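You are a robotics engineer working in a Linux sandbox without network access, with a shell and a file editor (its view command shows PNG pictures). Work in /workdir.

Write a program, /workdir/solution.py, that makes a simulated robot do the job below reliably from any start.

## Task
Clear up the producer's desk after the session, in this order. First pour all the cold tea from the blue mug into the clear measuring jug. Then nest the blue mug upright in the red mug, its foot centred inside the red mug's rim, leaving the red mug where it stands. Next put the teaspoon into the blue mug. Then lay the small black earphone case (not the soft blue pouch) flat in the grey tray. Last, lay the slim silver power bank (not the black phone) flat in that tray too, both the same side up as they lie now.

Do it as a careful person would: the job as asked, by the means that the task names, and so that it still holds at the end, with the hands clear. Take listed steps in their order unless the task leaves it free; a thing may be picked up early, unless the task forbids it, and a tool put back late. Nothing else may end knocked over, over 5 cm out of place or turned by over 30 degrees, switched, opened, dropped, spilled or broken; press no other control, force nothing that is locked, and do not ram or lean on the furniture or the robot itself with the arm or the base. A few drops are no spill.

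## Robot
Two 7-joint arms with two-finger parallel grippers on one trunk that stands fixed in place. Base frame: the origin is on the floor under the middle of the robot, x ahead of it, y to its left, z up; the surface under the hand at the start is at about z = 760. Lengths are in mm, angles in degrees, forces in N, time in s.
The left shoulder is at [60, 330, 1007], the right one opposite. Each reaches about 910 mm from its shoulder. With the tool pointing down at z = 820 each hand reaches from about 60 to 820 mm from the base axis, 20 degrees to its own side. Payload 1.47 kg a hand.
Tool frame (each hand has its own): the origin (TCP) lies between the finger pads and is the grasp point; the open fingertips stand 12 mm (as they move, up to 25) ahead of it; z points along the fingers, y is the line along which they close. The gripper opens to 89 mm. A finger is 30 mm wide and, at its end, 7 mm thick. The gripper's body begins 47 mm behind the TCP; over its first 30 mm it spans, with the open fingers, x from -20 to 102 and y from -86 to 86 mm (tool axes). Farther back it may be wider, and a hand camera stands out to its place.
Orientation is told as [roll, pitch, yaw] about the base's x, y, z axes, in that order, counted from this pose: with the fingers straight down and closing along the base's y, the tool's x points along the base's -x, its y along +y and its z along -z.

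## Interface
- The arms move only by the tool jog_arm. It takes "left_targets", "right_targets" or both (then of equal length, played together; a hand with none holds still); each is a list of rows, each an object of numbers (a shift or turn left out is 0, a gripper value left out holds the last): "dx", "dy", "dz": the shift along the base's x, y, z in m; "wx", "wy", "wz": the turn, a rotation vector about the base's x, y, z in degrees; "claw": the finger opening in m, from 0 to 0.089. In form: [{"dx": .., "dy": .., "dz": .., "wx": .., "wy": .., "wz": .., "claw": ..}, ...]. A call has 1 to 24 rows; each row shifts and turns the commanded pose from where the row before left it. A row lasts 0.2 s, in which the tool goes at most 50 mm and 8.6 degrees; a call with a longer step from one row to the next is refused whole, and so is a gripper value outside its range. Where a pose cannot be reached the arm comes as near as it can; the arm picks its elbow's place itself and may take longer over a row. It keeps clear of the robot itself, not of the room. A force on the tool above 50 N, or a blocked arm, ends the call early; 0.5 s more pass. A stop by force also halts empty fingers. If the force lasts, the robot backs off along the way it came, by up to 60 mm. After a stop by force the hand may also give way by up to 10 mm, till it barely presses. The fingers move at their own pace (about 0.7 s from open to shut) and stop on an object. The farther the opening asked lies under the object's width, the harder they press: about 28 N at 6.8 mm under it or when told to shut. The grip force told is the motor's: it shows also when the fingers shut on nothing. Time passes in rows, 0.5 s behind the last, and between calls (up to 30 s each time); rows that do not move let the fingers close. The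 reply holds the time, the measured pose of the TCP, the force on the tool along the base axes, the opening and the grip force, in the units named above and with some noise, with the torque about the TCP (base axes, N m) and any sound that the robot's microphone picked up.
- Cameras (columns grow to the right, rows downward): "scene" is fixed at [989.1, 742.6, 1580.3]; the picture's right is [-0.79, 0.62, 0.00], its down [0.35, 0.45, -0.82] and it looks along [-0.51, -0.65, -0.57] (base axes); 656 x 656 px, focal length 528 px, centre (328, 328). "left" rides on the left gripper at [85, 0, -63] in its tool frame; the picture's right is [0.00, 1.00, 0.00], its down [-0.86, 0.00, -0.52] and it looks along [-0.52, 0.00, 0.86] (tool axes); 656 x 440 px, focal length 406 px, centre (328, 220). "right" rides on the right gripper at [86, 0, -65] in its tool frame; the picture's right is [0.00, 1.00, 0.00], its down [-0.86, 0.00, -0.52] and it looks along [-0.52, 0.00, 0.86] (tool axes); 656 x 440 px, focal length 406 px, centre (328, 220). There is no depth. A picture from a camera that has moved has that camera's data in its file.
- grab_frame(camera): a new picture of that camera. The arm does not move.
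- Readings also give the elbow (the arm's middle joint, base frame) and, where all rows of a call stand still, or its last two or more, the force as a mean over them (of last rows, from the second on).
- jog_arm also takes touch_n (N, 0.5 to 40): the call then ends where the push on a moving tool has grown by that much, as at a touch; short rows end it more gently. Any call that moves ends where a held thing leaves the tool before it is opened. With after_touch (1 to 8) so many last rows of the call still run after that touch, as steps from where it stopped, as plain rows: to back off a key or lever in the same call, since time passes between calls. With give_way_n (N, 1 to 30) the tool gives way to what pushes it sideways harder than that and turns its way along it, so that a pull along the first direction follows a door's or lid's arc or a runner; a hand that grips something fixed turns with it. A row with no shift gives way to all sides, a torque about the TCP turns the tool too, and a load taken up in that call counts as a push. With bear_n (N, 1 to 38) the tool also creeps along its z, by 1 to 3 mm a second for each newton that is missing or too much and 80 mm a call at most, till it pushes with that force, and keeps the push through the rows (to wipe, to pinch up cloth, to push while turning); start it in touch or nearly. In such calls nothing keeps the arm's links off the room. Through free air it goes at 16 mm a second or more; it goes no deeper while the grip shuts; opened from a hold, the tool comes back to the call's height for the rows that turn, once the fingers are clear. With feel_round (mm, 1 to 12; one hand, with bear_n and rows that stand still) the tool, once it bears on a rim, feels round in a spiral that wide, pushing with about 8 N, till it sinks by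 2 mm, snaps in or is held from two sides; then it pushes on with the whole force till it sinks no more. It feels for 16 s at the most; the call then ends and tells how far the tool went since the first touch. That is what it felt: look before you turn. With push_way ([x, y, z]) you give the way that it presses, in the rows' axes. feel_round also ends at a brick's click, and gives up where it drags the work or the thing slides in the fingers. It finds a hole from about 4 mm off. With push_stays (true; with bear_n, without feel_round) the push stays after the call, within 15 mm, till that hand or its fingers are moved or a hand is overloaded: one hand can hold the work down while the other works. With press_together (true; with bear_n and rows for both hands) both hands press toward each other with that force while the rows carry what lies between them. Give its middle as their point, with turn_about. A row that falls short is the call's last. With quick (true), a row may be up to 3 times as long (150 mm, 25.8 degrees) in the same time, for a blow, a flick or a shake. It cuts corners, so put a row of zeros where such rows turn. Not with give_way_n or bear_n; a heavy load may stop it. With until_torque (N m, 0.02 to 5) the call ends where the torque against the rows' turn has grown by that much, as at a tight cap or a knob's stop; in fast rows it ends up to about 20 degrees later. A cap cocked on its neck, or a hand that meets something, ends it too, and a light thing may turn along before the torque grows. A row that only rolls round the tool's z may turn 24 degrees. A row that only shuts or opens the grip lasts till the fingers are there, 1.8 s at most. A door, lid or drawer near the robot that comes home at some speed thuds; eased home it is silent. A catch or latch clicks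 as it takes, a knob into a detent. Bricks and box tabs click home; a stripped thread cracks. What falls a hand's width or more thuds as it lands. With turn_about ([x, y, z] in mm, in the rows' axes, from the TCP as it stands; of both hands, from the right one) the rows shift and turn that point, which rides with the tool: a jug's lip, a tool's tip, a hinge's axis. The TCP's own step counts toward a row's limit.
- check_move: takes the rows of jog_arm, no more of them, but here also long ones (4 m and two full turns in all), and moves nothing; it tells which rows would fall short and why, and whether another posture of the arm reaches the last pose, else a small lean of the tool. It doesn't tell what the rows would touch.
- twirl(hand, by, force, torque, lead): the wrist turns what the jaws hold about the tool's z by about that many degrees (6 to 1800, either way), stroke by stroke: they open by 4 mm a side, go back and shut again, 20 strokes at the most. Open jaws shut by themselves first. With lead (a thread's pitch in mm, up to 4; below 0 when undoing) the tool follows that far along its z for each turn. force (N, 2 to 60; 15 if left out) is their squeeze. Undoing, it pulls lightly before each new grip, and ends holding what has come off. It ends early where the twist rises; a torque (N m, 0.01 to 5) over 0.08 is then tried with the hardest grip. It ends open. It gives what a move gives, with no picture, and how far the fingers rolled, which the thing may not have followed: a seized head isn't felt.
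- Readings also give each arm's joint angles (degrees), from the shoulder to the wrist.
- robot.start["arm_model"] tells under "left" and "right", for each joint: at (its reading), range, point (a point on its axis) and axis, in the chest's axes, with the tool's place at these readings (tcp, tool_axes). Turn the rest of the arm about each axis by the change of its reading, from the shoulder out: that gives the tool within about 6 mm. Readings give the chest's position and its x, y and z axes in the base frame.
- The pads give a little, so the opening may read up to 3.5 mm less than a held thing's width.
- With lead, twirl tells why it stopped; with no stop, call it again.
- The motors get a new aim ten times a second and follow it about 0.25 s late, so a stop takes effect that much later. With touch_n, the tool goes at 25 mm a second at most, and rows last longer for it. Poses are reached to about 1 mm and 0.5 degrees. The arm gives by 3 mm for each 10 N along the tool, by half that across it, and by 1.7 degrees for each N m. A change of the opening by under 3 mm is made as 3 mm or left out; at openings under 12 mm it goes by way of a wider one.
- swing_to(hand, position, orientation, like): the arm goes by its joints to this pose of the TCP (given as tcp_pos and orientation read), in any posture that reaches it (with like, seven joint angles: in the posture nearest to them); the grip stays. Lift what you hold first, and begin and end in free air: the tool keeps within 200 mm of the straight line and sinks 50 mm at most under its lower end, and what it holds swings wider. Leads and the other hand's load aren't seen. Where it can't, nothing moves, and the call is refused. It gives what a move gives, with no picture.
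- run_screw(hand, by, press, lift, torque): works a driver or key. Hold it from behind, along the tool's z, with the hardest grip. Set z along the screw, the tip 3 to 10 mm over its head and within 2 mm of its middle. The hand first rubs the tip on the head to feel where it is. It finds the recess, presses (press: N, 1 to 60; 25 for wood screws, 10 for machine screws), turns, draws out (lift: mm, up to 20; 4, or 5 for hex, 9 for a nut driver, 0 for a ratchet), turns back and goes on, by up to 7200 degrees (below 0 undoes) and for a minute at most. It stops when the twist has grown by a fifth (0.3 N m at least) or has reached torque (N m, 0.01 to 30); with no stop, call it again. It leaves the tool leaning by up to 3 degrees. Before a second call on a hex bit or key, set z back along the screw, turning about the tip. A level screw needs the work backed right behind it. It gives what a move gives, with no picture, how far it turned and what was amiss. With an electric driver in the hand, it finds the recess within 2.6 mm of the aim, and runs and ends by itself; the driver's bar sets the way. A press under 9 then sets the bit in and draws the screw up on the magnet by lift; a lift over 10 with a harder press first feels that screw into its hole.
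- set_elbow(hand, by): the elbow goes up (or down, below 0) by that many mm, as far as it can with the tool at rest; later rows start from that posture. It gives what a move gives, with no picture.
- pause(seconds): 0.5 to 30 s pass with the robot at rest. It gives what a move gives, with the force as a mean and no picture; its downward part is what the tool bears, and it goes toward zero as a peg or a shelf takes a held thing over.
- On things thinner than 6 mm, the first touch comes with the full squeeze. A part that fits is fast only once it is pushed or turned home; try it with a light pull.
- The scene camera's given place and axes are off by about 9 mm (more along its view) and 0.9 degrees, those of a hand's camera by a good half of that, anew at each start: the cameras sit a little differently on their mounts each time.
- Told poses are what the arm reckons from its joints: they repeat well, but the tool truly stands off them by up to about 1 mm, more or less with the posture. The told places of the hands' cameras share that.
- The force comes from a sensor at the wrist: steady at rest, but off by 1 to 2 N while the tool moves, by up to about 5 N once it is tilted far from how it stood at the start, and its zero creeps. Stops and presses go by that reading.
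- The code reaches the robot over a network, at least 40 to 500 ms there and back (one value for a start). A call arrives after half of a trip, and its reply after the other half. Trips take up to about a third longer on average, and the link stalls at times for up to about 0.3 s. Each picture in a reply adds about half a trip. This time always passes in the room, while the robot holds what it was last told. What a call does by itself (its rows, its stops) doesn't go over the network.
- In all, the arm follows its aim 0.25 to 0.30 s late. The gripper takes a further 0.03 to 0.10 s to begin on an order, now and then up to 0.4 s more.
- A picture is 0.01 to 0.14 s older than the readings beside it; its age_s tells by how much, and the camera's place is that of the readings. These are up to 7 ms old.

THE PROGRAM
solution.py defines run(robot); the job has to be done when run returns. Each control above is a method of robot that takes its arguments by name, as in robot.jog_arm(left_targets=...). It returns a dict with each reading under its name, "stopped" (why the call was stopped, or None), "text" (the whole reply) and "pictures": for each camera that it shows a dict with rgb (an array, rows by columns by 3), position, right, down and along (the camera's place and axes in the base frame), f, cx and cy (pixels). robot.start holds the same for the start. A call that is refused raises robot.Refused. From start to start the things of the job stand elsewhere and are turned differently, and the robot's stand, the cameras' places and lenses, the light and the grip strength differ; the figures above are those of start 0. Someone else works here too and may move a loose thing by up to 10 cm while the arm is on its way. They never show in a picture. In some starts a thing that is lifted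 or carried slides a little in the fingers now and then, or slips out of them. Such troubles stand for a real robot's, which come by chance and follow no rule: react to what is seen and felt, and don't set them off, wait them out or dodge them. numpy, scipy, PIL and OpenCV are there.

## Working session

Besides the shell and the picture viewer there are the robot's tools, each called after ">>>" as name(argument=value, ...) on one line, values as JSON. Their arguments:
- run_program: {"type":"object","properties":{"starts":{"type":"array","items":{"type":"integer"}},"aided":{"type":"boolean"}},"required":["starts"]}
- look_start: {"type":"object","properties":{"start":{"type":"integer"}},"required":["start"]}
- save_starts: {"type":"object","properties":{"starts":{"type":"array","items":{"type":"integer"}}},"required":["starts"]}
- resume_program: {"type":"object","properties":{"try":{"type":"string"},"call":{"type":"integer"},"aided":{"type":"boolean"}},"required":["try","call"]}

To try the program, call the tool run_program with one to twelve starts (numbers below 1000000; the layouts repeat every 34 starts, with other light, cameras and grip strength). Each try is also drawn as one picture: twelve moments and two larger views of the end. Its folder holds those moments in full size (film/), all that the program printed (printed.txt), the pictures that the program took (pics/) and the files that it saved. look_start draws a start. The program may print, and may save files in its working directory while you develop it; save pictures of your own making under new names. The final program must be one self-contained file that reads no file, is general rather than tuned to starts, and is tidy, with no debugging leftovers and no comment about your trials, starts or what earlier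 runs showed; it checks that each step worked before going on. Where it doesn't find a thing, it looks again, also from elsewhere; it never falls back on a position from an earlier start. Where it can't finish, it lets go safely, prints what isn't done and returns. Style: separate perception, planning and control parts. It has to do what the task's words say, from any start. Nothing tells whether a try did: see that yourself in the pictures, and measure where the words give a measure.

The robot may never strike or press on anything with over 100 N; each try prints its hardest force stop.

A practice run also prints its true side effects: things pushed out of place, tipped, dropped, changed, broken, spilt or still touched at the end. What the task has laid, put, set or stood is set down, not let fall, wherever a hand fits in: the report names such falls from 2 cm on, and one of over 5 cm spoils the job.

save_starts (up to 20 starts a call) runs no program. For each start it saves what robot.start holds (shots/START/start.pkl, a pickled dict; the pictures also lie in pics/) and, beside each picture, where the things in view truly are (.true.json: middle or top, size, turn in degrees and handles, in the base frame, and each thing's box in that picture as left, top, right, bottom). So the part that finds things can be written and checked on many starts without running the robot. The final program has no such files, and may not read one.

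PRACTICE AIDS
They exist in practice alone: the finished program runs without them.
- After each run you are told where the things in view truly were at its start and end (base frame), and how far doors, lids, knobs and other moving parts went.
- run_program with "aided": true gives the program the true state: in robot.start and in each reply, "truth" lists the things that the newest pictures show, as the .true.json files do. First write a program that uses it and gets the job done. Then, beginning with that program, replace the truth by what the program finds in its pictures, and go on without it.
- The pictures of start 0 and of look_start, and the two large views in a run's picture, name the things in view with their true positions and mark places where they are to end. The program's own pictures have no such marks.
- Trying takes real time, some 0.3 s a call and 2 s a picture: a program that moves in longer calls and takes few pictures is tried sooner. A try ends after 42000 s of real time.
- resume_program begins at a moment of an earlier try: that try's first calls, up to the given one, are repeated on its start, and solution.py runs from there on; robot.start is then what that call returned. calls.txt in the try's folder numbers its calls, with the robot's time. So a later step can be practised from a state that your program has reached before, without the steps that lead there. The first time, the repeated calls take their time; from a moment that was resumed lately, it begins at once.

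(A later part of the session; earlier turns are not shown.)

```bash
cd /workdir; cat src/p3a_views.py
```

```text
# ======================================================================================
# Perception: pictures, and outlines fitted to them
# ======================================================================================

CLEAR_EDGE = 4.0                # a slope of so many times the picture's grain


class View:
    """A picture from a hand's camera, with the part that the hand and its load hide."""

    def __init__(self, picture, mount, hand, opening, grip):
        self.told = np.eye(4)
        self.told[:3] = np.column_stack([picture[key] for key in ("right", "down", "along", "position")])
        self.calibrated = mount is not None
        self.camera, self.hand, self.grip = self.told @ mount if self.calibrated else self.told, hand, grip
        self.focal, self.centre = picture["f"], np.array([picture["cx"], picture["cy"]]) - 0.5
        self.rgb = cv2.GaussianBlur(picture["rgb"].astype(np.float32), (0, 0), 0.9)
        self.brightness = np.log(np.median(self.rgb) + 8)
        tones = np.log(self.rgb + 60)
        self.tones = tones / np.median(np.abs(np.gradient(tones, axis=1)))      # their slopes are in units of the grain
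        self.past_hand = self._unhidden([hand @ shift([0, side * opening / 2, fingertip(opening)])
                                         for side in (-1, 1)], [FINGER_HULL * [1, side, 1] for side in (-1, 1)])
        self.free = self.past_hand
        if grip:
            self.free = self.free * self._unhidden([hand @ grip.offset], [grip.thing.hull])

    def _unhidden(self, poses, hulls):
        mask = np.zeros(self.rgb.shape[:2], np.uint8)
        mask[3:-3, 3:-3] = 1
        for pose, hull in zip(poses, hulls):
            corners = self.project(apply(pose, hull)).clip(-5000, 5000).astype(np.int32)
            cv2.fillConvexPoly(mask, cv2.convexHull(corners), 0)
        return cv2.erode(mask, np.ones((7, 7), np.uint8), borderValue=1).astype(np.float32)

    @cached_property
    def edges(self):
        """The products xx, xy and yy of the picture's slopes, scaled so that any clear edge counts as 1."""
        down, right = np.gradient(self.tones, axis=(0, 1))
        products = np.dstack([np.mean(a * b, axis=-1) for a, b in ((right, right), (right, down), (down, down))])
        scale = self.past_hand / (products[..., 0] + products[..., 2] + CLEAR_EDGE ** 2)
        return cv2.GaussianBlur(products * scale[..., None], (0, 0), 1.2)

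    def project(self, points, camera=None):
        local = apply(inverse(self.camera if camera is None else camera), points)
        return self.focal * local[..., :2] / np.maximum(local[..., 2:], 10.0) + self.centre

    def scale_at(self, point):
        """Pixels to the millimetre."""
        return self.focal / max(apply(inverse(self.camera), point)[2], 10.0)

    def on_level(self, pixels, height):
        rays = np.column_stack([(pixels - self.centre) / self.focal, np.ones(len(pixels))]) @ self.camera[:3, :3].T
        return place_of(self.camera) + rays * (height - self.camera[2, 3]) / np.minimum(rays[:, 2:], -0.2)

    def colours(self, points, mask=None):
        """The colours at those of the points that are in sight."""
        pixels = self.project(points).reshape(1, -1, 2)
        return sample(self.rgb, pixels)[sample(self.free if mask is None else mask, pixels) > 0.99]

    def roughness(self, points):
        """From 0 to 1, how full of edges the picture is at those of the points that are in sight."""
        pixels = self.project(points).reshape(1, -1, 2)
        values = sample(self.edges, pixels)[sample(self.free, pixels) > 0.99]
        return values[:, ::2].sum() / max(len(values), 1)

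    def agreement(self, pixels, across):
        """From -1 to 1, how well the edges at the pixels run square to the directions `across`."""
        xx, xy, yy = np.moveaxis(sample(self.edges, pixels), -1, 0)
        u, v = np.moveaxis(across, -1, 0)
        return (u * u - v * v) * (xx - yy) + 4 * u * v * xy

    def beside(self, points, hull):
        """Which points are seen beside the body that the hull's points span."""
        corners = self.project(hull).astype(np.float32)
        corners = cv2.convexHull(corners)[:, 0]
        sides, reach = np.roll(corners, -1, axis=0) - corners, self.project(points)[..., None, :] - corners
        return np.any(sides[:, 0] * reach[..., 1] < sides[:, 1] * reach[..., 0], axis=-1)


def sample(image, pixels):
    return cv2.remap(image, pixels.astype(np.float32), None, cv2.INTER_LINEAR)


# ---------------------------------------------------------------- cues: how a profile across an outline shows it

PROFILE_STEP = 0.5              # pixels


def slope(profile):
    return np.gradient(profile, PROFILE_STEP, axis=1)


def any_edge(profile, _):
    return np.sqrt(np.mean(slope(profile) ** 2, axis=-1))


def white_inside(profile, _):
    """White against red or blue shows best in green."""
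    return -slope(profile[..., 1])


def light_inside(profile, _):
    return -slope(profile).min(axis=-1)


def dark_inside(profile, _):
    return slope(profile[..., 1])


def light_ridge(profile, scale):
    """A line of about 3 mm that is lighter than both its sides."""
    rise = slope(profile.mean(-1))
    half = max(round(1.7 * scale / PROFILE_STEP), 3)
    return np.minimum(np.roll(rise, half, axis=1), -np.roll(rise, -half, axis=1))


@dataclass(frozen=True, eq=False)
class Outline:
    """Points along an edge of a thing, in its frame, with the outward normals."""
    points: np.ndarray
    normals: np.ndarray
    cue: object = any_edge

    @property
    def tangents(self):
        return np.cross(UP, self.normals)

    def part(self, chosen):
        return Outline(self.points[chosen], self.normals[chosen], self.cue)


def polygon(corners, height, cue=any_edge, spacing=3.0):
    """The outline through corners that run anticlockwise."""
    corners = np.vstack([corners, corners[:1]])
    marks = np.concatenate([[0], np.cumsum(np.linalg.norm(np.diff(corners, axis=0), axis=1))])
    spots = np.linspace(0, marks[-1], 2 * round(marks[-1] / spacing / 2), endpoint=False)

    def at(spots):
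        return np.column_stack([np.interp(spots % marks[-1], marks, column) for column in corners.T] + [0 * spots])

    normals = np.cross(at(spots + 0.5) - at(spots - 0.5), UP)
    return Outline(at(spots) + height * UP, normals / np.linalg.norm(normals, axis=1, keepdims=True), cue)


def rounded_box(length, width, corner, height, cue=any_edge):
    angles = np.arange(2.5, 360, 5)
    directions = heading(angles)[:, :2]
    return polygon(np.sign(directions) * (np.array([length, width]) / 2 - corner) + corner * directions, height, cue)


def circle(radius, height, cue=any_edge):
    return rounded_box(2 * radius, 2 * radius, radius, height, cue)


class Trace:
    """How strongly a view shows an outline at each distance across where a pose puts it."""

    def __init__(self, view, outline, pose, reach, mask=None):
        pixels = view.project(apply(pose, outline.points))
        along = view.project(apply(pose, outline.points + outline.tangents)) - pixels
        outward = view.project(apply(pose, outline.points + outline.normals)) - pixels
        along /= np.linalg.norm(along, axis=1, keepdims=True) + 1e-9
        across = along[:, ::-1] * [1, -1]
        across *= np.sign(np.sum(across * outward, axis=1, keepdims=True))
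        self.view, self.outline, self.pixels, self.across = view, outline, pixels, across
        self.offsets = np.arange(-reach - 8, reach + 8.1, PROFILE_STEP)
        spots = pixels[:, None] + self.offsets[:, None] * across[:, None]
        profile = np.mean([sample(view.tones, spots + step * along[:, None]) for step in (-2, -1, 0, 1, 2)], axis=0)
        self.free = sample(view.free if mask is None else mask, spots) > 0.99
        self.scale = view.scale_at(apply(pose, outline.points.mean(0)))
        self.strength = np.maximum(outline.cue(profile, self.scale), 0)
        peaks = (self.strength >= np.roll(self.strength, 1, axis=1)) & (self.strength > np.roll(self.strength, -1, axis=1))
        self.peaks = peaks * self.free * self.strength ** 2 / (self.strength ** 2 + CLEAR_EDGE ** 2)

    def offsets_of(self, pixels):
        return np.sum((pixels - self.pixels) * self.across, axis=1)

    def pull(self, at, spread):
        """Where the edges near the offsets `at` draw each point, and how hard."""
        weights = self.peaks * np.sqrt(self.strength) * np.exp(-0.5 * ((self.offsets - at[:, None]) / spread) ** 2)
        total = weights.sum(axis=1) + 1e-9
        return weights @ self.offsets / total, total / (total + 1.0)

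    @property
    def in_sight(self):
        return self.free[:, np.abs(self.offsets) <= 2].all(axis=1)

    @property
    def support(self):
        """For each point, up to 1, how well an edge of the right kind and direction bears it out."""
        near = self.peaks * np.exp(-0.5 * (self.offsets / max(1.2, 0.7 * self.scale)) ** 2)
        return (near.max(axis=1) + self.view.agreement(self.pixels[None], self.across)[0]) / 2


def settle(traces, predict, stiffness, spread):
    """The parameters at which the pixels that `predict` gives lie best on the traces' edges."""
    def offsets(values):
        return np.concatenate([trace.offsets_of(pixels) for trace, pixels in zip(traces, predict(values))])

    values = np.zeros(len(stiffness))
    jacobian = np.column_stack([(offsets(0.01 * unit) - offsets(values)) / 0.01 for unit in np.eye(len(values))])
    cuts = np.cumsum([len(trace.pixels) for trace in traces])[:-1]
    for width in np.repeat(np.geomspace(spread, 1.2, 4), 3):
        pulls = [trace.pull(at, width) for trace, at in zip(traces, np.split(jacobian @ values, cuts))]
        targets, weights = map(np.concatenate, zip(*pulls))
        weighted = jacobian.T * weights
        values = np.linalg.solve(weighted @ jacobian + np.diag(stiffness), weighted @ targets)
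    return values


def nudged(pose, values, freedom):
    """The pose moved in its own frame, by values for the chosen ones of three shifts and three turns."""
    change = np.zeros(6)
    change[list(freedom)] = values
    return pose @ shift(change[:3]) @ turn(change[3:])


def fit(view, outlines, pose, freedom, slack, mask=None):
    """The pose near a given one, `slack` off at most, at which the outlines lie on the picture's edges."""
    for spread in (max(slack * view.scale_at(place_of(pose)) / 2, 1.5), 1.5):
        traces = [Trace(view, outline, pose, 3 * spread, mask) for outline in outlines]
        values = settle(traces, lambda values: [view.project(apply(nudged(pose, values, freedom), outline.points))
                                                for outline in outlines], np.full(len(freedom), 0.05), spread)
        pose = nudged(pose, values, freedom)
    return pose


# ---------------------------------------------------------------- the search for an outline

CELL = 2.5
DESK_AREA = np.array([[180.0, -760.0], [960.0, 760.0]])


def edge_map(view, height, xs, ys):
    """The edges as they would lie on a level, each as a complex number at twice the angle of its normal."""
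    grid = np.dstack([*np.meshgrid(xs, ys), np.full((len(ys), len(xs)), height)])
    pixels = view.project(grid)
    blur = 0.5 * CELL * view.scale_at(view.on_level(view.centre[None], height)[0])
    xx, xy, yy = np.moveaxis(sample(cv2.GaussianBlur(view.edges * view.free[..., None], (0, 0), blur), pixels), -1, 0)
    along_y, along_x = np.gradient(pixels, axis=(0, 1))
    u, v = np.moveaxis(along_x + 1j * along_y, -1, 0)
    field = (xx * u * u + 2 * xy * u * v + yy * v * v) / (np.abs(u) ** 2 + np.abs(v) ** 2 + 1e-9) * 2
    return field.astype(np.complex64)


def search(view, outlines, level, yaws):
    """The poses on a level at which the outlines agree with the picture's edges, the best first."""
    rows, columns = view.free.shape
    seen = view.on_level(np.array(list(product((0, columns), (0, rows)))), level)[:, :2]
    low, high = np.maximum(seen.min(0) - 70, DESK_AREA[0]), np.minimum(seen.max(0) + 70, DESK_AREA[1])
    if np.any(high < low + 100):
        return []
    xs, ys = (start + CELL * np.arange(fft.next_fast_len(int((end - start) / CELL))) for start, end in zip(low, high))
    spectra = [fft.fft2(edge_map(view, level + outline.points[:, 2].mean(), xs, ys)) for outline in outlines]
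    scores = []
    for yaw in yaws:
        total = 0
        for outline, spectrum in zip(outlines, spectra):
            points, normals = (apply(turn(yaw * UP), part) for part in (outline.points, outline.normals))
            cells = np.round(points[:, 1::-1] / CELL).astype(int) % spectrum.shape
            stencil = np.zeros_like(spectrum)
            np.add.at(stencil, tuple(cells.T), (normals[:, 0] + 1j * normals[:, 1]) ** 2)
            total = total + spectrum * fft.fft2(stencil).conj()
        scores.append(fft.ifft2(total).real)
    best, turns = np.max(scores, axis=0), np.argmax(scores, axis=0)
    peaks = np.argwhere(best == cv2.dilate(best, np.ones((7, 7), np.uint8)))
    peaks = peaks[np.argsort(-best[tuple(peaks.T)])[:40]]
    return [standing([xs[column], ys[row], level], yaws[turns[row, column]]) for row, column in peaks]
```

```bash
cd /workdir; cat src/p3b_things.py
```

```text
# ======================================================================================
# Perception: the things
# ======================================================================================

ON_LEVEL = (0, 1, 5)            # the freedom of a thing that lies or stands on something


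def mirrored(half):
    half = np.array(half, float)
    return np.vstack([half, half[-2:0:-1] * [1, -1]])


MUG_RIM = circle(39.3, BLUE.height - 1, white_inside)
MUG_BOTTOM = circle(34.0, MUG_FLOOR, dark_inside)
MUG_HANDLE = np.array([[46, 0, 80], [52, 0, 80], [58, 0, 79], [64, 0, 76], [69, 0, 70], [72, 0, 62], [73, 0, 53],
                       [71, 0, 44], [66, 0, 36], [60, 0, 30], [53, 0, 25]], float)
JUG_RIM = polygon(mirrored([*59 * heading(np.arange(0, 126, 5))[:, :2], (-55, 27.5), (-68, 11), (-71.5, 0)]), JUG.height)
JUG_BASE = circle(49.0, 3.0)
SPOON_EDGE = polygon(mirrored([(70, 0), (68, 6), (62, 11.5), (55, 14), (47, 14.5), (38, 13), (30, 9), (24, 3), (15, 2.2),
                               (-20, 3.2), (-50, 5), (-63, 5), (-68, 3.5), (-70, 0)]), 0.0)
SPOON_EDGE.points[:, 2] = np.interp(SPOON_EDGE.points[:, 0], [-55, -30, 0, 17, 30, 70], [2, 6, 11.5, 13, 10, 10])
CASE_PIPING = rounded_box(71, 53, 12, CASE.height, light_ridge)
CASE_WAIST = rounded_box(85, 66, 16, 16)
BANK_EDGE = rounded_box(93.5, 48, 3, 11, light_inside)
TRAY_RIM = rounded_box(247, 127, 8, TRAY.height, light_ridge)
SPOON_BOWL = np.array([[46, 0, 8]]) + np.vstack([heading(np.arange(0, 360, 15)) * [22 * k, 13 * k, 0] for k in (0.5, 0.9)])
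SPOON_HALO = Outline(SPOON_EDGE.points[::2] + 9 * SPOON_EDGE.normals[::2], np.tile(X, (len(SPOON_EDGE.points[::2]), 1)))
BANK_LABEL = np.array([[x, y, BANK.height] for x in (17, 20.5, 24) for y in range(-12, 13, 3)], float)


def inside(outline):
    return np.vstack([outline.points * [share, share, 1] for share in (0.3, 0.55, 0.8)])


def around(outline, distance):
    return outline.points + distance * outline.normals


def log_colour(view, points, mask=None):
    colours = view.colours(points, mask)
    return np.log(np.median(colours, axis=0) + 8) if len(colours) else np.full(3, np.nan)


def glaze(thing, tones):
    """How much of a mug's own colour there is in logarithmic colours."""
    return tones @ ([-1.0, 0.0, 1.0] if thing is BLUE else [1.0, -0.6, -0.4])


def handle_contrast(view, thing, pose):
    """For each of the yaws, how far a handle there would stand out from its background in the mug's colour."""
    yaws = np.arange(0, 360, 3)
    handles = np.array([apply(pose @ turn(yaw * UP), MUG_HANDLE + side * Y) for yaw in yaws for side in (-13, -2, 2, 13)])
    pixels = view.project(handles)
    tints = glaze(thing, np.log(sample(view.rgb, pixels) + 8)).reshape(len(yaws), 4, -1)
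    shown = (view.beside(handles, apply(pose, thing.hull)) & (sample(view.free, pixels) > 0.99)).reshape(tints.shape)
    contrast = np.minimum(tints[:, 1] - tints[:, 0], tints[:, 2] - tints[:, 3]).clip(-0.5, 0.5)
    counted = shown.all(axis=1)
    return yaws, gaussian_filter1d((contrast * counted).sum(axis=1) / (counted.sum(axis=1) + 3), 1.0, mode="wrap")


def mug_tint(view, pose):
    """How much bluer than its white lining a mug is outside, on its wall or else on the edge of its rim."""
    ring = circle(39.0, 0.0)
    facing = ring.points[ring.normals @ apply(inverse(pose), place_of(view.camera)) > 39]
    wall = apply(pose, np.vstack([facing + z * UP for z in range(15, 95, 15)]))
    wall = wall[view.beside(wall, apply(pose, around(MUG_RIM, 2.5)))] if len(wall) else wall
    outside = wall if len(wall) > 8 and len(view.colours(wall)) > 8 else apply(pose, MUG_RIM.points)
    return glaze(BLUE, log_colour(view, outside) - log_colour(view, apply(pose, around(MUG_RIM, -3))))


def evidence(view, outlines, pose, mask=None):
    """For each outline, the share that is in sight and its support; and how firmly they fix the place."""
    traces = [Trace(view, outline, pose, 3, mask) for outline in outlines]
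    normals = np.vstack([trace.outline.normals[:, :2] * np.sqrt(trace.support.clip(0) * trace.in_sight)[:, None]
                         for trace in traces])
    return (np.array([trace.in_sight.mean() for trace in traces]),
            np.array([(trace.support * trace.in_sight).sum() / (trace.in_sight.sum() + 1) for trace in traces]),
            np.linalg.eigvalsh(normals.T @ normals)[0])


def mug_with_axis(view, pose, mask):
    """An empty mug's pose with its lean, from its rim and the edge of its floor; None if that is not seen."""
    leans = np.array(list(product(np.arange(-27, 27.1, 1.5), repeat=2)))
    swings = Rotation.from_rotvec(np.column_stack([leans, 0 * leans[:, 0]]), degrees=True).as_matrix()
    rim = pose @ shift(BLUE.height * UP)
    sides = []
    for distance in (-2.5, 2.5):
        points = apply(rim, (around(MUG_BOTTOM, distance)[::2] - BLUE.height * UP) @ swings.transpose(0, 2, 1))
        sides.append(sample(view.tones[..., 1], view.project(points)))
    shown = (sample(mask, view.project(points)) > 0.99) & ~view.beside(points, apply(pose, around(MUG_RIM, -4)))
    best = (np.tanh((sides[1] - sides[0]) / 15) * shown).sum(axis=1).argmax()
    pose = rim @ turn([*leans[best], 0]) @ shift(-BLUE.height * UP)
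    for slack in (4, 2):
        floor = MUG_BOTTOM.part(~view.beside(apply(pose, MUG_BOTTOM.points), apply(pose, around(MUG_RIM, -5))))
        if len(floor.points) < 0.45 * len(MUG_BOTTOM.points):
            return None
        pose = fit(view, [MUG_RIM, floor], pose, range(5), slack, mask)
    return pose if evidence(view, [MUG_RIM, floor], pose, mask)[1].min() > 0.35 else None


@dataclass(frozen=True)
class Looks:
    """How a thing shows, and the least that a find needs."""
    outlines: tuple
    yaws: range
    support: tuple              # for each outline
    in_sight: float             # of the first outline
    firmness: float = 7.0
    levels: tuple = (DESK,)
    halo: tuple = ()            # outlines that only steer the search, away from long straight edges


NESTED = DESK + RED.height - NEST_DEPTH
LOOKS = {BLUE: Looks((MUG_RIM,), range(1), (0.68,), 0.6, levels=(DESK, NESTED)),
         RED: Looks((MUG_RIM,), range(1), (0.68,), 0.6),
         JUG: Looks((JUG_RIM, JUG_BASE), range(0, 360, 20), (0.38, 0.3), 0.7),
         SPOON: Looks((SPOON_EDGE,), range(0, 360, 5), (0.55,), 0.85, 2.5, halo=(SPOON_HALO,)),
         CASE: Looks((CASE_PIPING, CASE_WAIST), range(0, 180, 6), (0.21, 0.4), 0.85, levels=(SLEEVE, DESK + 2)),
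         BANK: Looks((BANK_EDGE,), range(0, 180, 6), (0.64,), 0.85, levels=(DESK + 1,)),
         TRAY: Looks((TRAY_RIM,), range(0, 180, 3), (0.64,), 0.4, 19.0)}
AS_EXPECTED = 12.0
FARTHEST_MOVE = 220.0


@dataclass(frozen=True)
class Sighting:
    merit: float
    fitted: np.ndarray
    level: float

    @property
    def pose(self):
        return raised(self.fitted, self.level - self.fitted[2, 3])


def shown_outlines(view, thing, pose):
    """The thing's outlines, without what the thing itself hides."""
    if thing is CASE:
        return CASE_PIPING, CASE_WAIST.part(view.beside(apply(pose, CASE_WAIST.points), apply(pose, around(CASE_PIPING, 1))))
    return LOOKS[thing].outlines


def has_texture(view, thing, pose):
    """Whether the surface at a pose, which may be a little off, looks like the thing's."""
    if thing is SPOON:
        return view.roughness(apply(pose, SPOON_BOWL)) > view.roughness(apply(pose, around(SPOON_EDGE, 8))) + 0.36
    if thing is BANK:
        label = max(view.roughness(apply(pose, BANK_LABEL * [end, 1, 1])) for end in (-1, 1))
        return (label > view.roughness(apply(pose, BANK_LABEL * [0.2, 1, 1])) + 0.18
                and log_colour(view, apply(pose, inside(BANK_EDGE))).mean() > view.brightness + 0.1)
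    if thing is CASE:
        lid = apply(pose, inside(CASE_PIPING))
        colour = log_colour(view, lid)
        return (view.roughness(lid) < 0.3 and colour[0] < colour[2] - 0.12 and colour.mean() < view.brightness + 0.12
                and (pose[2, 3] < SLEEVE - 15 or has_sleeve_around(view, pose, colour)))
    return True


def has_sleeve_around(view, pose, lid):
    """Whether the case lies on something much bluer than its black lid."""
    colours = view.colours(apply(pose, around(CASE_WAIST, 9) * [1, 1, 0]))
    return len(colours) > 20 and np.percentile(glaze(BLUE, np.log(colours + 8) - lid), 80) > 0.3


def is_that_mug(view, thing, pose):
    """Whether a ring is a mug's light rim round a dark inside, with the right colour outside."""
    depths = view.colours(apply(pose, inside(MUG_RIM)))[:, 0]
    if len(depths) == 0 or not log_colour(view, apply(pose, around(MUG_RIM, -2.5)))[0] > np.log(np.percentile(depths, 20) + 8) + 0.6:
        return False
    tint = mug_tint(view, pose)
    return tint > 0.03 if thing is BLUE else tint < -0.06


def sightings(view, thing, before):
    """All the places where the view seems to show the thing."""
    looks, seeds = LOOKS[thing], []
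    for level in looks.levels if before is not None else looks.levels[:1]:
        found = search(view, looks.outlines + looks.halo, level, looks.yaws)
        seeds += list(islice((seed for seed in found if (before is None or level_distance(seed, before) < FARTHEST_MOVE)
                              and has_texture(view, thing, seed)), 4))
    usual = looks.levels[0]
    if before is not None:
        usual = min(looks.levels, key=lambda level: abs(level - before[2, 3]))
        seeds.append(standing([*place_of(before)[:2], usual], yaw_of(before)))
    for seed in seeds:
        outlines = shown_outlines(view, thing, seed)
        pose = fit(view, outlines, seed, ON_LEVEL if view.calibrated else ON_LEVEL + (2,), 5)
        in_sight, support, firmness = evidence(view, outlines, pose)
        expected = before is not None and np.linalg.norm(place_of(pose) - place_of(before)) < AS_EXPECTED
        margins = (support - looks.support + 0.06 * expected)[in_sight >= min(in_sight[0], 0.25)]
        LAST.append((pose, in_sight, margins.min(), firmness, expected))
        if (margins.min() > 0 and in_sight[0] > looks.in_sight * (0.7 if expected else 1.0) and firmness > looks.firmness
                and abs(pose[2, 3] - seed[2, 3]) < 35 and has_texture(view, thing, pose)
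                and (thing not in (BLUE, RED) or expected or is_that_mug(view, thing, pose))):
            yield Sighting(margins.mean() + 0.12 * (seed[2, 3] == usual) + 0.3 * in_sight[0], pose, seed[2, 3])
LAST = []


def best_of(sightings):
    return max(filter(None, sightings), key=lambda sighting: sighting.merit, default=None)


def find(view, thing, before):
    """The best sighting of a thing that was last seen at `before`, or None."""
    best = best_of(sightings(view, thing, before))
    if best is None or thing not in (BLUE, RED):
        return best
    yaws, contrast = handle_contrast(view, thing, best.fitted)
    if contrast.max() > 0.12:
        return Sighting(best.merit + contrast.max(), best.fitted @ turn(yaws[contrast.argmax()] * UP), best.level)
    if before is not None and level_distance(best.pose, before) < AS_EXPECTED:
        return Sighting(best.merit, standing(place_of(best.fitted), yaw_of(before)), best.level)
    return best if thing is RED or best.level == NESTED else None


def blue_mug_near(view, guesses):
    """The blue mug's pose, with its lean if it is empty, from a close view and a few guesses; or None."""
    mask = view.past_hand
    poses = [fit(view, [MUG_RIM], guess, (0, 1, 2), 7, mask) for guess in guesses]
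    supports = [evidence(view, [MUG_RIM], pose, mask)[1][0] for pose in poses]
    pose = poses[np.argmax(supports)]
    if max(supports) < 0.55:
        return None
    return pose if has_tea(view, pose) else mug_with_axis(view, pose, mask)


def held_mug(view):
    """The pose of the mug in the hand, where it may have slid and swung between the pads; or None."""
    return blue_mug_near(view, [view.hand @ view.grip.offset @ shift(-sunk * UP) for sunk in (-6, 0, 8, 16)])


def nested_mug(view, red, yaw):
    """The pose of the blue mug in the red one, however it leans; or None."""
    seat = top_of(RED, red) - NEST_DEPTH * UP
    rims = [seed for seed in search(view, [MUG_RIM], NESTED, [0]) if level_distance(seed, red) < 50][:3]
    leans = [np.cross(UP, place_of(rim) - seat) / BLUE.height for rim in rims]
    return blue_mug_near(view, [shift(seat) @ turn(np.degrees(lean)) @ turn(yaw * UP) for lean in [np.zeros(3), *leans]])


def spoon_shows_in(view, mug):
    """Whether a straight handle rises from the mug's floor to its rim."""
    shares = np.linspace(0.35, 0.95, 20)[:, None]
    feet = np.array([[x, y, MUG_FLOOR] for x, y in product(range(-28, 29, 4), repeat=2) if np.hypot(x, y) < 29])
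    tops = around(MUG_RIM, -6)[None, :, None]
    pixels = view.project(apply(mug, feet[:, None, None] * (1 - shares) + tops * shares)).reshape(-1, len(shares), 2)
    along = pixels[:, -1] - pixels[:, 0]
    length = np.linalg.norm(along, axis=1, keepdims=True)
    agreement = view.agreement(pixels, (along[:, ::-1] * [1, -1] / length)[:, None])
    long_enough = length[:, 0] > 22 * view.scale_at(top_of(BLUE, mug))
    LAST.append(np.percentile(agreement[long_enough], 25, axis=1).max())
    return LAST[-1] > 0.55


def has_tea(view, pose):
    """Whether the inside of the mug is the deep red of tea, against its white lining."""
    bottom, lining = (log_colour(view, apply(pose, points), view.past_hand)
                      for points in (inside(MUG_BOTTOM), around(MUG_RIM, -4)))
    return (bottom - lining) @ [1.0, -0.5, -0.5] > 0.44


# ---------------------------------------------------------------- where a camera truly sits

class Mark:
    """The edge of a well-marked thing as one view shows it."""

    def __init__(self, view, thing, sighting, yaw):
        self.view, self.thing = view, thing
        spin = wrap(yaw_of(sighting.pose) - yaw, 180.0) if thing in (TRAY, BANK) else 0.0
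        self.trace = Trace(view, LOOKS[thing].outlines[0], standing(place_of(sighting.fitted), yaw + spin), 4)
        self.offsets, weights = self.trace.pull(np.zeros(len(self.trace.pixels)), 1.2)
        self.weights = weights * self.trace.in_sight

    def misfit(self, mount, pose, swell):
        pixels = self.view.project(apply(pose, around(self.trace.outline, swell)), self.view.told @ mount)
        return (self.trace.offsets_of(pixels) - self.offsets) * self.weights


def adjusted(marks, poses):
    """The mount, and each mark's misfit, when the mount and the things are moved to fit the marks best."""
    def misfits(values):
        mount, changes = nudged(np.eye(4), values[:6], range(6)), dict(zip(poses, values[6:].reshape(-1, 4)))
        moved = {thing: nudged(poses[thing], change[:3], ON_LEVEL) for thing, change in changes.items()}
        return [mark.misfit(mount, moved[mark.thing], changes[mark.thing][3]) for mark in marks]

    stiffness = np.concatenate([[0.2, 0.2, 0.2, 2, 2, 2], *([0.01, 0.01, 0.01 if thing in (TRAY, BANK) else 100, 30]
                                                         for thing in poses)])
    values = least_squares(lambda values: np.concatenate([values * stiffness, *misfits(values)]), 0 * stiffness,
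                           loss="soft_l1", max_nfev=40).x
    return nudged(np.eye(4), values[:6], range(6)), [np.sqrt(np.mean(misfit ** 2)) for misfit in misfits(values)]


def calibrated_mount(views):
    """The camera's true pose in its told frame, at which the views agree about the things; None if they cannot."""
    marks, poses = [], {}
    for thing in (BLUE, RED, TRAY, BANK):
        seen = [(view, found) for view in views if (found := best_of(sightings(view, thing, None)))]
        groups = [[pair for pair in seen if level_distance(pair[1].pose, found.pose) < 35] for _, found in seen]
        if len(group := max(groups, key=len, default=[])) > 1:
            poses[thing] = group[-1][1].pose
            marks += [Mark(view, thing, found, yaw_of(poses[thing])) for view, found in group]
    while len(marks) >= 4 and len({id(mark.view) for mark in marks}) >= 3:
        mount, misfits = adjusted(marks, poses)
        LAST.append(np.array(misfits))
        if max(misfits) < 1.0:
            return mount
        marks.pop(np.argmax(misfits))
    return None
```

```bash
cd /workdir; cat src/p4_planning.py
```

```text
# ======================================================================================
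# Planning
# ======================================================================================

SHOULDERS = {"left": np.array([60.0, 330.0, 1007.0]), "right": np.array([60.0, -330.0, 1007.0])}
CAMERA_PLACE = np.array([86.0, 0.0, -65.0])
CAMERA_TILT = 31.3
WRIST_BACK, WRIST_OFFSET, UPPER_ARM, FOREARM = 247.0, 76.0, 298.0, 351.0
LONGEST_STRETCH = 642.0
TRAVEL_MARGIN = 25.0
STRAY = 100.0                   # how far a loose thing may have been moved unseen
APPROACH_OPENING = {BLUE: FULL_OPENING, SPOON: 34.0, CASE: 86.0, BANK: 72.0}
RELEASE_OPENING = {BLUE: FULL_OPENING, SPOON: 22.0, CASE: 77.0, BANK: 62.0}
LIFT = 45.0
SPOON_TIPS = 1.2                # the fingertips' height over the desk as they take the spoon
POUR_ANGLES = np.arange(0.0, 116.0, 5.0)
POUR_HEIGHTS = ([0, 30, 45, 60, 75, 90, 100, 115], [115, 92, 62, 42, 30, 25, 28, 50])


@dataclass
class Option:
    """One way to do a step: the hand's poses in their order, and what it costs."""
    cost: float
    poses: list
    side: str = None
    grip: Grip = None


def cheapest(options):
    return sorted((option for option in options if np.isfinite(option.cost)), key=lambda option: option.cost)


def radial(side, pose):
    return azimuth(place_of(pose) - SHOULDERS[side])


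def twist_of(side, hand):
    """How far the wrist is turned from having the camera outward."""
    return wrap(side_of(hand) - radial(side, hand))


def stretch(side, hand):
    """The distance from the shoulder to the wrist joint."""
    line = apply(hand, -WRIST_BACK * UP) - SHOULDERS[side]
    axial = line @ hand[:3, 2]
    return np.hypot(axial, np.sqrt(line @ line - axial ** 2) - WRIST_OFFSET)


def forearm_balls(side, hand):
    """Balls along the forearm, for a raised elbow."""
    wrist = apply(hand, -WRIST_BACK * UP)
    line = SHOULDERS[side] - wrist
    length = np.linalg.norm(line)
    span = np.clip(length - WRIST_OFFSET / 2, 100.0, UPPER_ARM + FOREARM)
    along = (span ** 2 + FOREARM ** 2 - UPPER_ARM ** 2) / (2 * span)
    elbow = wrist + line * along / span + 0.5 * np.sqrt(max(FOREARM ** 2 - along ** 2, 0.0)) * UP
    return np.column_stack([np.linspace(wrist, elbow, 6)[1:], np.full(5, 55.0)])


def clearance(world, side, poses, balls, skip=(), spread=0.0):
    """The least distance of the arm, at any of the poses, from the things of the world."""
    cloud = np.vstack([part for pose in poses for part in (moved_balls(pose, balls), forearm_balls(side, pose))])
    gaps = [(prism.distance(apply(inverse(pose), cloud[:, :3]), spread) - cloud[:, 3]).min()
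            for thing, pose in world.items() if thing not in skip for prism in thing.prisms]
    return min(gaps, default=np.inf)


def strain(world, side, poses, balls, skip=()):
    """A cost for poses that are far, cramped, twisted or close to other things; infinite if they cannot be."""
    stretches = [stretch(side, pose) for pose in poses]
    if max(stretches) > LONGEST_STRETCH:
        return np.inf
    gap = clearance(world, side, poses, balls, skip)
    if gap < 1.0:
        return np.inf
    return ((max(max(stretches) - 540, 0) / 45) ** 2 + (max(260 - min(stretches), 0) / 45) ** 2
            + (max(20 - gap, 0) / 6) ** 2 + (abs(twist_of(side, poses[0])) / 130) ** 4)


def aimed(hand, target, height, pitch=0.0):
    """The hand shifted so that its camera, `height` above the target, sees it `pitch` above the picture's middle."""
    ray = (hand @ turn((pitch - CAMERA_TILT) * Y))[:3, 2]
    camera = target + ray * height / ray[2]
    return shift(camera - apply(hand, CAMERA_PLACE)) @ hand


def view_from_above(side, target, height, twist=0.0, pitch=0.0):
    """A hand pose that looks down at the target, as steeply as the reach allows."""
    for tilt in np.arange(CAMERA_TILT, 70, 6):
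        hand = aimed(hand_pose(target, azimuth(target - SHOULDERS[side]) + twist, tilt), target, height, pitch)
        if stretch(side, hand) < LONGEST_STRETCH - 25:
            break
    return hand


def tray_viewpoint(tray, hand):
    """The hand shifted so that its camera sees an end of the tray past the held thing."""
    ends = apply(tray, [[way * TRAY.body.length / 2, 0, TRAY.height] for way in (-1, 1)])
    return aimed(hand, ends[np.argmax(ends @ heading(side_of(hand)))], 200, 17)


def within_reach(side, hand):
    """The pose, drawn toward the shoulder as far as it takes to reach it with ease."""
    while stretch(side, hand) > LONGEST_STRETCH - 15:
        hand = shift(-5 * heading(radial(side, hand))) @ hand
    return hand


def sweep(side, start, end, twist):
    """Poses from start to end that turn the wrist, now at `twist`, the way that keeps it within its range."""
    spin = twist_of(side, end) - twist + wrap(radial(side, end) - radial(side, start))
    unspun = stepped(end, np.zeros(3), -spin * UP)
    shares = np.linspace(0, 1, int(abs(spin) // 75) + 2)
    return [stepped(blend(start, unspun, share), np.zeros(3), share * spin * UP) for share in shares]


def itinerary(side, start, twist, poses):
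    """A few poses that stand for the whole way from start through the poses, for a check of the reach."""
    way = []
    for pose in poses:
        spin = np.linalg.norm(step_between(start, pose)[1])
        if spin > 25 or np.linalg.norm(step_between(start, pose)[0]) > 30 and spin < 1 or pose is poses[-1]:
            way += sweep(side, start, pose, twist)[1:]
            start, twist = pose, twist_of(side, pose)
    return way


def route(world, side, start, end, balls, twist):
    """The lowest way to `end` that clears the things, if possible even where they might have been moved to."""
    way = sweep(side, start, end, twist)
    lowest = min(start[2, 3], end[2, 3])
    for spread in (STRAY, STRAY / 2, 0.0):
        for level in np.arange(lowest, DESK + 450, 20):
            lifted = [raised(pose, max(level - pose[2, 3], 0)) for pose in way]
            samples = [blend(a, b, share) for a, b in zip(lifted, lifted[1:]) for share in np.linspace(0, 1, 9)]
            if level > lowest and max(stretch(side, pose) for pose in lifted) > LONGEST_STRETCH:
                break
            if clearance(world, side, samples, balls, spread=spread) > TRAVEL_MARGIN:
                return lifted + [end]
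    return None


# ---------------------------------------------------------------- grasps, in the thing's frame

def resting_hand(x, side, tilt, roll, opening, tips):
    """A grasp whose lowest finger corner lies `tips` above the support, with the pads over x."""
    hand = hand_pose(np.zeros(3), side, tilt, roll)
    tip = fingertip(opening)
    corners = apply(hand, [[a, b * opening / 2, tip] for a, b in product((-15, 15), (-1, 1))])
    return shift([x - corners[:, 0].mean(), -corners[:, 1].mean(), tips - corners[:, 2].min()]) @ hand


def grasps(thing):
    """Pairs of a cost and a hand pose."""
    if thing is BLUE:
        for tilt, handle in product((40, 50), (-45, -35, 35, 45, 135, 150, 165, 180, 195, 210, 225)):
            yield (tilt - 40) / 10, hand_pose((thing.height - 23) * UP, -handle, tilt)
    elif thing is SPOON:
        yield 0.0, resting_hand(-18, 180, -15, 0, thing.grip_width, SPOON_TIPS)
        yield 1.5, resting_hand(-18, 0, 15, 0, thing.grip_width, SPOON_TIPS)
    else:
        tips = 7.0 if thing is CASE else 2.5
        for side, tilt, roll in product((0, 180), (0, 15, 30, 45), (0, -3, 3, -6, 6)):
            yield (tilt / 30) ** 2 + (roll / 3) ** 2, resting_hand(0, side, tilt, roll, thing.grip_width, tips)


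def hover_height(thing):
    """How far above its grasp the hand stands when the fingers are clear of the thing."""
    return 62.0 if thing is BLUE else thing.height + 22.0


def pickups(world, sides, thing, destinations):
    """Grasps of a thing, judged together with the best that `destinations` offers for them."""
    options = []
    for side, (cost, local) in product(sides, grasps(thing)):
        hand = world[thing] @ local
        poses = [raised(hand, hover_height(thing) + 20), hand]
        cost += strain(world, side, poses, hand_balls(APPROACH_OPENING[thing]), skip=[thing])
        options.append(Option(cost, poses, side, Grip(thing, inverse(local))))
    rest = {other: pose for other, pose in world.items() if other is not thing}
    options = cheapest(options)[:10]
    for option in options:
        for destination in destinations:
            onward = cheapest(destination(rest, option.side, option.grip))
            option.cost += onward[0].cost if onward else np.inf
            option.poses = option.poses + (onward[0].poses if onward else [])
    return cheapest(options)


# ---------------------------------------------------------------- destinations of a held thing

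def upright_hand(grip, place, side):
    """The hand that holds its thing upright at a place, with the camera toward the azimuth `side`."""
    return grip.hand_for(standing(place, side - side_of(grip.hand_for(np.eye(4)))))


def pour_poses(jug, grip, way, lip, lift, angles):
    """Hand poses that tip the mug toward the azimuth `way`, about the lip that lies `lip` round from the camera."""
    to_lip = heading(way) * BLUE.body.width / 2 + BLUE.height * UP
    upright = upright_hand(grip, -to_lip, way - lip)
    spot = top_of(JUG, jug) - 15 * heading(way)
    return [shift(spot + (np.interp(angle, *POUR_HEIGHTS) + lift) * UP) @ turn(angle * heading(way + 90)) @ upright
            for angle in angles]


def pours(world, side, grip):
    """Pours across the arm's line, with the hand leaning outward, so that the wrist stays in front of the jug."""
    jug, balls = world[JUG], grip.balls()
    handle = -side_of(grip.hand_for(np.eye(4)))
    farthest = np.linalg.norm((place_of(jug) - SHOULDERS[side])[:2]) + 85
    for lip, swerve, lift in product((-45, 45), (0, -15, 15, 30), (0, 15)):
        if abs(wrap(handle - lip)) < 70:
            continue
        way = radial(side, jug) + np.sign(lip) * (90 + swerve)
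        poses = pour_poses(jug, grip, way, lip, lift, POUR_ANGLES)
        cloud = np.vstack([moved_balls(pose, balls) for pose in poses[::4]])
        beyond = (np.linalg.norm(cloud[:, :2] - SHOULDERS[side][:2], axis=1) + cloud[:, 3]).max() - farthest
        cost = strain(world, side, poses[::2] + poses[-1:], balls) + (max(beyond, 0) / 10) ** 2
        yield Option(cost + (swerve / 30) ** 2 + lift / 5, poses)


def nestings(world, side, grip):
    seat = top_of(RED, world[RED]) - NEST_DEPTH * UP
    for twist in (0, -25, 25, -50, 50, -80, 80):
        hand = upright_hand(grip, seat, radial(side, world[RED]) + twist)
        poses = [raised(hand, 22), hand]
        yield Option(strain(world, side, poses, grip.balls(FULL_OPENING), skip=[RED]) + (twist / 60) ** 2, poses)


def spoon_drops(world, side, grip):
    """The spoon bowl down on the mug's floor, its handle leaning away from the hand."""
    floor = apply(world[BLUE], MUG_FLOOR * UP)
    for lean, twist in product((20, 12), range(90, 271, 20)):
        toward_hand = radial(side, world[BLUE]) + twist
        tip = floor + heading(toward_hand) * lean * 0.55
        hand = grip.hand_for(standing(tip, toward_hand) @ turn((90 - lean) * Y) @ shift([-70, 0, -8]))
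        poses = [raised(hand, BLUE.height + 15), raised(hand, 50), hand]
        cost = strain(world, side, poses, hand_balls(RELEASE_OPENING[SPOON]))
        yield Option(cost + ((twist - 180) / 90) ** 2, poses)


def tray_slots(world, side, grip):
    """The thing lengthwise at either end of the tray."""
    tray, thing = world[TRAY], grip.thing
    end = (TRAY.body.length - thing.body.length) / 2 - TRAY.body.wall - 16
    for along, yaw in product((-end, end, -end + 10, end - 10), (0, 180)):
        hand = grip.hand_for(tray @ standing([along, 0, TRAY_FLOOR], yaw))
        poses = [raised(hand, TRAY.height + 25), hand]
        yield Option(strain(world, side, poses, grip.balls(RELEASE_OPENING[thing])), poses)
```

```bash
cd /workdir; cat src/p5_control.py dev/harness.py dev/build.py
```

```text
# ======================================================================================
# Control
# ======================================================================================

MOST_ROWS = 24
FINGERS_DOWN = np.diag([-1.0, 1.0, -1.0])


class Setback(Exception):
    """Something did not go as planned; a new attempt may mend it."""


@dataclass(frozen=True)
class Pace:
    """The longest shift and turn of a row, and the number of rows over which a move gathers speed."""
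    move: float
    spin: float
    ramp: int


BRISK = Pace(45.0, 8.0, 2)
CARRYING = Pace(32.0, 6.5, 3)
GENTLE = Pace(22.0, 5.0, 4)
POURING = Pace(8.0, 2.0, 2)


def row_between(start, end):
    move, spin = step_between(start, end)
    return dict(zip(("dx", "dy", "dz", "wx", "wy", "wz"), map(float, [*move / 1000, *spin])))


def eased_shares(length, ramp):
    """Shares of a way, `length` rows long at full pace, that start and end slowly."""
    count = 1
    while (speeds := np.minimum(np.minimum(np.arange(count), np.arange(count)[::-1]) + 1, ramp) / ramp).sum() < length:
        count += 1
    return np.cumsum(speeds) / speeds.sum()


def calls_along(poses, pace):
    """The way through the poses, as lists of rows that each fit into one call."""
    steps = [step_between(a, b) for a, b in zip(poses, poses[1:])]
    lengths = [max(np.linalg.norm(move) / pace.move, np.linalg.norm(spin) / pace.spin, 1e-6) for move, spin in steps]
    marks = np.concatenate([[0], np.cumsum(lengths)])
    count = int(marks[-1] // (MOST_ROWS - pace.ramp)) + 1
    last = poses[0]
    for call in range(count):
        rows = []
        for share in eased_shares(marks[-1] / count, pace.ramp):
            where = np.interp((call + share) * marks[-1] / count, marks, np.arange(len(poses)))
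            index = min(int(where), len(poses) - 2)
            pose = blend(poses[index], poses[index + 1], where - index)
            rows.append(row_between(last, pose))
            last = pose
        yield rows


class Arm:
    """One arm with its hand and camera."""

    def __init__(self, robot, side):
        self.robot, self.side, self.readings = robot, side, robot.start
        self.sign = 1 if side == "left" else -1
        self.mount = np.eye(4)      # the camera's true pose in its told frame
        self.grip = None
        self.home = None            # where the held thing stood

    def read(self, name):
        return np.array(self.readings[f"{self.side}_{name}"], float)

    @property
    def pose(self):
        pose = shift(self.read("tcp_pos"))
        pose[:3, :3] = Rotation.from_euler("xyz", self.read("orientation"), degrees=True).as_matrix() @ FINGERS_DOWN
        return pose

    @property
    def opening(self):
        return float(self.read("finger_gap"))

    @property
    def twist(self):
        """The wrist's twist, counted on past half a turn where the joints have gone that far."""
        joints = self.read("joint angles")
        wound = self.sign * (joints[6] + joints[4] * np.cos(np.radians(joints[5])))
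        twist = twist_of(self.side, self.pose)
        return twist if abs(twist) < 120 else wound + wrap(twist - wound)

    @property
    def balls(self):
        return self.grip.balls() if self.grip else hand_balls(self.opening)

    def holds(self, thing):
        return abs(self.opening - thing.grip_width) < 4.5 and self.read("finger_force") > 10

    def _jog(self, rows, **options):
        self.readings = self.robot.jog_arm(**{f"{self.side}_targets": rows}, **options)
        stopped = self.readings["stopped"]
        if self.grip and ("left the tool" in (stopped or "") or not self.holds(self.grip.thing)):
            thing, self.grip = self.grip.thing, None
            raise Setback(f"the {thing.name} left the fingers")
        return stopped

    def move(self, *poses, pace=BRISK):
        """Goes through the poses in free air."""
        for rows in calls_along([self.pose, *poses], pace):
            if stopped := self._jog(rows):
                raise Setback(stopped)
        move, spin = step_between(self.pose, poses[-1])
        if np.linalg.norm(move) > 8 or np.linalg.norm(spin) > 4:
            raise Setback(f"the {self.side} hand fell short")

    def align(self, pose):
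        """Goes to a nearby pose, and takes up what the arm falls short by."""
        for _ in range(2):
            if np.linalg.norm(place_of(pose) - place_of(self.pose)) > 0.7:
                self.move(pose, pace=Pace(10.0, 2.0, 2))

    def feel(self, pose, step, force=3.0):
        """Goes straight toward a pose in rows of `step`; tells whether the hand touched something on the way."""
        for rows in calls_along([self.pose, pose], Pace(step, 1.0, 1)):
            if self._jog(rows, touch_n=force):
                return True
        return False

    def rest(self, seconds=0.5):
        self.readings = self.robot.pause(seconds=seconds)

    def open(self, opening):
        self.grip = None
        self._jog([{"claw": opening / 1000}])

    def close_on(self, grip):
        """Takes hold with a firm but bounded squeeze; tells whether the thing is between the pads."""
        self._jog([{"claw": max(grip.thing.grip_width - 12, 0) / 1000}])
        self.rest()
        if self.holds(grip.thing):
            self.grip = grip
        return self.grip is not None

    def reaches(self, poses):
        """Whether the arm, from where it stands, can go through the poses."""
        poses = [self.pose, *poses]
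        rows = [row_between(a, b) for a, b in zip(poses, poses[1:])]
        try:
            return "fall short" not in self.robot.check_move(**{f"{self.side}_targets": rows[:MOST_ROWS]})["text"]
        except self.robot.Refused:
            return False

    def is_contorted(self):
        joints = self.read("joint angles")
        return abs(joints[2]) > 35 or abs(joints[4]) > 60

    def swing(self, pose):
        """Goes by the joints to a pose in free air, with the elbow up; tells whether it could."""
        orientation = Rotation.from_matrix(pose[:3, :3] @ FINGERS_DOWN).as_euler("xyz", degrees=True)
        like = [-self.sign * radial(self.side, pose), -20, 0, 110, 0, 60, self.sign * twist_of(self.side, pose)]
        try:
            self.readings = self.robot.swing_to(hand=self.side, position=place_of(pose).tolist(),
                                                orientation=orientation.tolist(), like=[float(a) for a in like])
        except self.robot.Refused:
            return False
        return not self.readings["stopped"]

    def look(self):
        self.rest()
        picture = self.robot.grab_frame(camera=self.side)["pictures"][self.side]
        return View(picture, self.mount, self.pose, self.opening, self.grip)


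# ---------------- practice harness
import pickle, time as _time, traceback
ORACLE = __ORACLE__
LOG = []; STATE = dict(truth=[], calls=0, known={})
NAMES = {'measuring jug': (JUG, 13.5, 0), 'teaspoon': (SPOON, 0, 0), 'earphone case': (CASE, 0, 90), 'slim power bank': (BANK, 0, 90), 'drive tray': (TRAY, 0, 0)}
def true_poses(truth):
    out = {}; mugs = []
    for t in truth or []:
        if 'centre' not in t:
            if t['name'] == 'drive tray' and TRAY not in out: out[TRAY] = (standing([*t['top'][:2], DESK], t['yaw']), 0)
            continue
        c = np.array(t['centre'], float)
        if t['name'] == 'mug':
            p = c - 19 * heading(t['yaw']); p[2] = c[2] - 47.3; mugs.append((standing(p, t['yaw']), t['tilt']))
        elif t['name'] in NAMES:
            th, off, dy = NAMES[t['name']]; p = c - off * heading(t['yaw']); p[2] = c[2] - th.height / 2
            out[th] = (standing(p, t['yaw'] + dy), t['tilt'])
    K = STATE['known']
    if len(mugs) == 2: out[BLUE], out[RED] = mugs
    elif len(mugs) == 1 and RED in K:
        out[RED if np.linalg.norm(place_of(mugs[0][0]) - place_of(K[RED][0])) < 3 else BLUE] = mugs[0]
    for th, (p, tl) in out.items():
        if p[2, 3] < DESK + 1.2: p[2, 3] = DESK
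    return out
class Spy:
    def __init__(s, robot): s._r = robot; s.start = robot.start; s.Refused = robot.Refused; s.job = None; s.last = robot.start; s.note(robot.start, 'start')
    def note(s, r, name):
        T = true_poses(r.get('truth')); K = STATE['known']
        for th, (p, tl) in T.items():
            held = s.job and any(a.grip and a.grip.thing is th for a in s.job.arms.values())
            if th in K and not held and not K[th][2] and np.linalg.norm(place_of(p) - place_of(K[th][0])) > 3:
                print('  TRUTH moved', th.name, np.round(place_of(K[th][0])), '->', np.round(place_of(p)), 'yaw', round(yaw_of(K[th][0])), round(yaw_of(p)), 'tilt', tl, 'call', STATE['calls'], name)
            K[th] = (p, tl, held)
        STATE['truth'] = r.get('truth'); STATE['T'] = T
    def __getattr__(s, name):
        f = getattr(s._r, name)
        def g(**kw):
            STATE['calls'] += 1
            r = f(**kw); s.note(r, name)
            if name not in ('grab_frame', 'check_move'): s.last = r
            e = dict(n=STATE['calls'], name=name, kw=kw, r={k: v for k, v in r.items() if k != 'pictures'})
            if name == 'grab_frame':
                side = kw['camera']; a = s.job.arms[side]
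                e.update(side=side, pic={k: v for k, v in r['pictures'][side].items() if k != 'rgb'}, hand=a.pose, opening=a.opening, mount=a.mount.copy(),
                         grip=a.grip and (a.grip.thing.name, a.grip.offset.copy()), world={t.name: p.copy() for t, p in s.job.world.items()},
                         true={t.name: v for t, v in STATE['T'].items()}, known={t.name: v[:2] for t, v in STATE['known'].items()},
                         stack=[x.name for x in traceback.extract_stack()[:-1] if x.name in STACK], finds=[])
                STATE['e'] = e
            if name == 'check_move' and 'short' in r['text']: print('  check', STATE['calls'], r['text'][:150])
            if r.get('stopped') and 'as much as' not in r['stopped']: print('  stop', STATE['calls'], r['stopped'][:110])
            LOG.append(e); return r
        return g
STACK = {'survey', 'calibrate', 'take', 'approach', 'pour', 'nest', 'stow_spoon', 'stow', 'confirm', 'move_mug', 'prepare', 'inspect'}
if ORACLE:
    class View:
        def __init__(s, picture, mount, hand, opening, grip): s.hand, s.grip, s.T, s.p = hand, grip, STATE['T'], picture
    def find(view, thing, world):
        if thing not in view.T or view.T[thing][1] > 15: return None
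        p = view.p; d = top_of(thing, view.T[thing][0]) - p['position']; u, v = 406 * d @ p['right'] / (d @ p['along']), 406 * d @ p['down'] / (d @ p['along'])
        if 'survey' in STATE['e']['stack'] and (abs(u) > 280 or abs(v) > 175 or (v > 60 and abs(u) > 130)): return None
        return view.T[thing][0]
    def held_grip(view):
        g = view.grip
        if g.thing in view.T:
            p, tl = view.T[g.thing]; q = view.hand @ g.offset; d = place_of(p) - place_of(q)
            if np.linalg.norm(d) > (8 if g.thing is SPOON else 2.5) or abs(tl - lean_of(q)) > 2.5: print('  in hand', g.thing.name, np.round(d, 1), 'yaw', round(wrap(yaw_of(p) - yaw_of(q), 180)), 'tilt', tl, round(lean_of(q)), 'call', STATE['calls'])
            if g.thing is BLUE: return Grip(BLUE, inverse(view.hand) @ shift(d) @ q)
_run, _Job = run, Job
def run(robot):
    spy = Spy(robot); t0 = _time.process_time()
    class J(_Job):
        def __init__(s, r): super().__init__(r); spy.job = s
        def attempt(s, step):
            ok = super().attempt(step); STATE.setdefault('steps', []).append(STATE['calls']); return ok
    globals()['Job'] = J
    try: _run(spy)
    finally:
        pickle.dump(LOG, open('log.pkl', 'wb')); print('  steps', STATE.get('steps'), 'cpu %.0f' % (_time.process_time() - t0))
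import sys,glob
mode=sys.argv[1]
parts=sorted(glob.glob('/workdir/src/p*.py'))
if mode=='oracle': parts=[p for p in parts if 'p3' not in p]
s=''.join(open(p).read() for p in parts)
if mode!='final': s+=open('/workdir/dev/harness.py').read().replace('__ORACLE__',str(mode=='oracle'))
open('/workdir/solution.py','w').write(s); compile(s,'solution.py','exec'); print(len(s.splitlines()),'lines')
```

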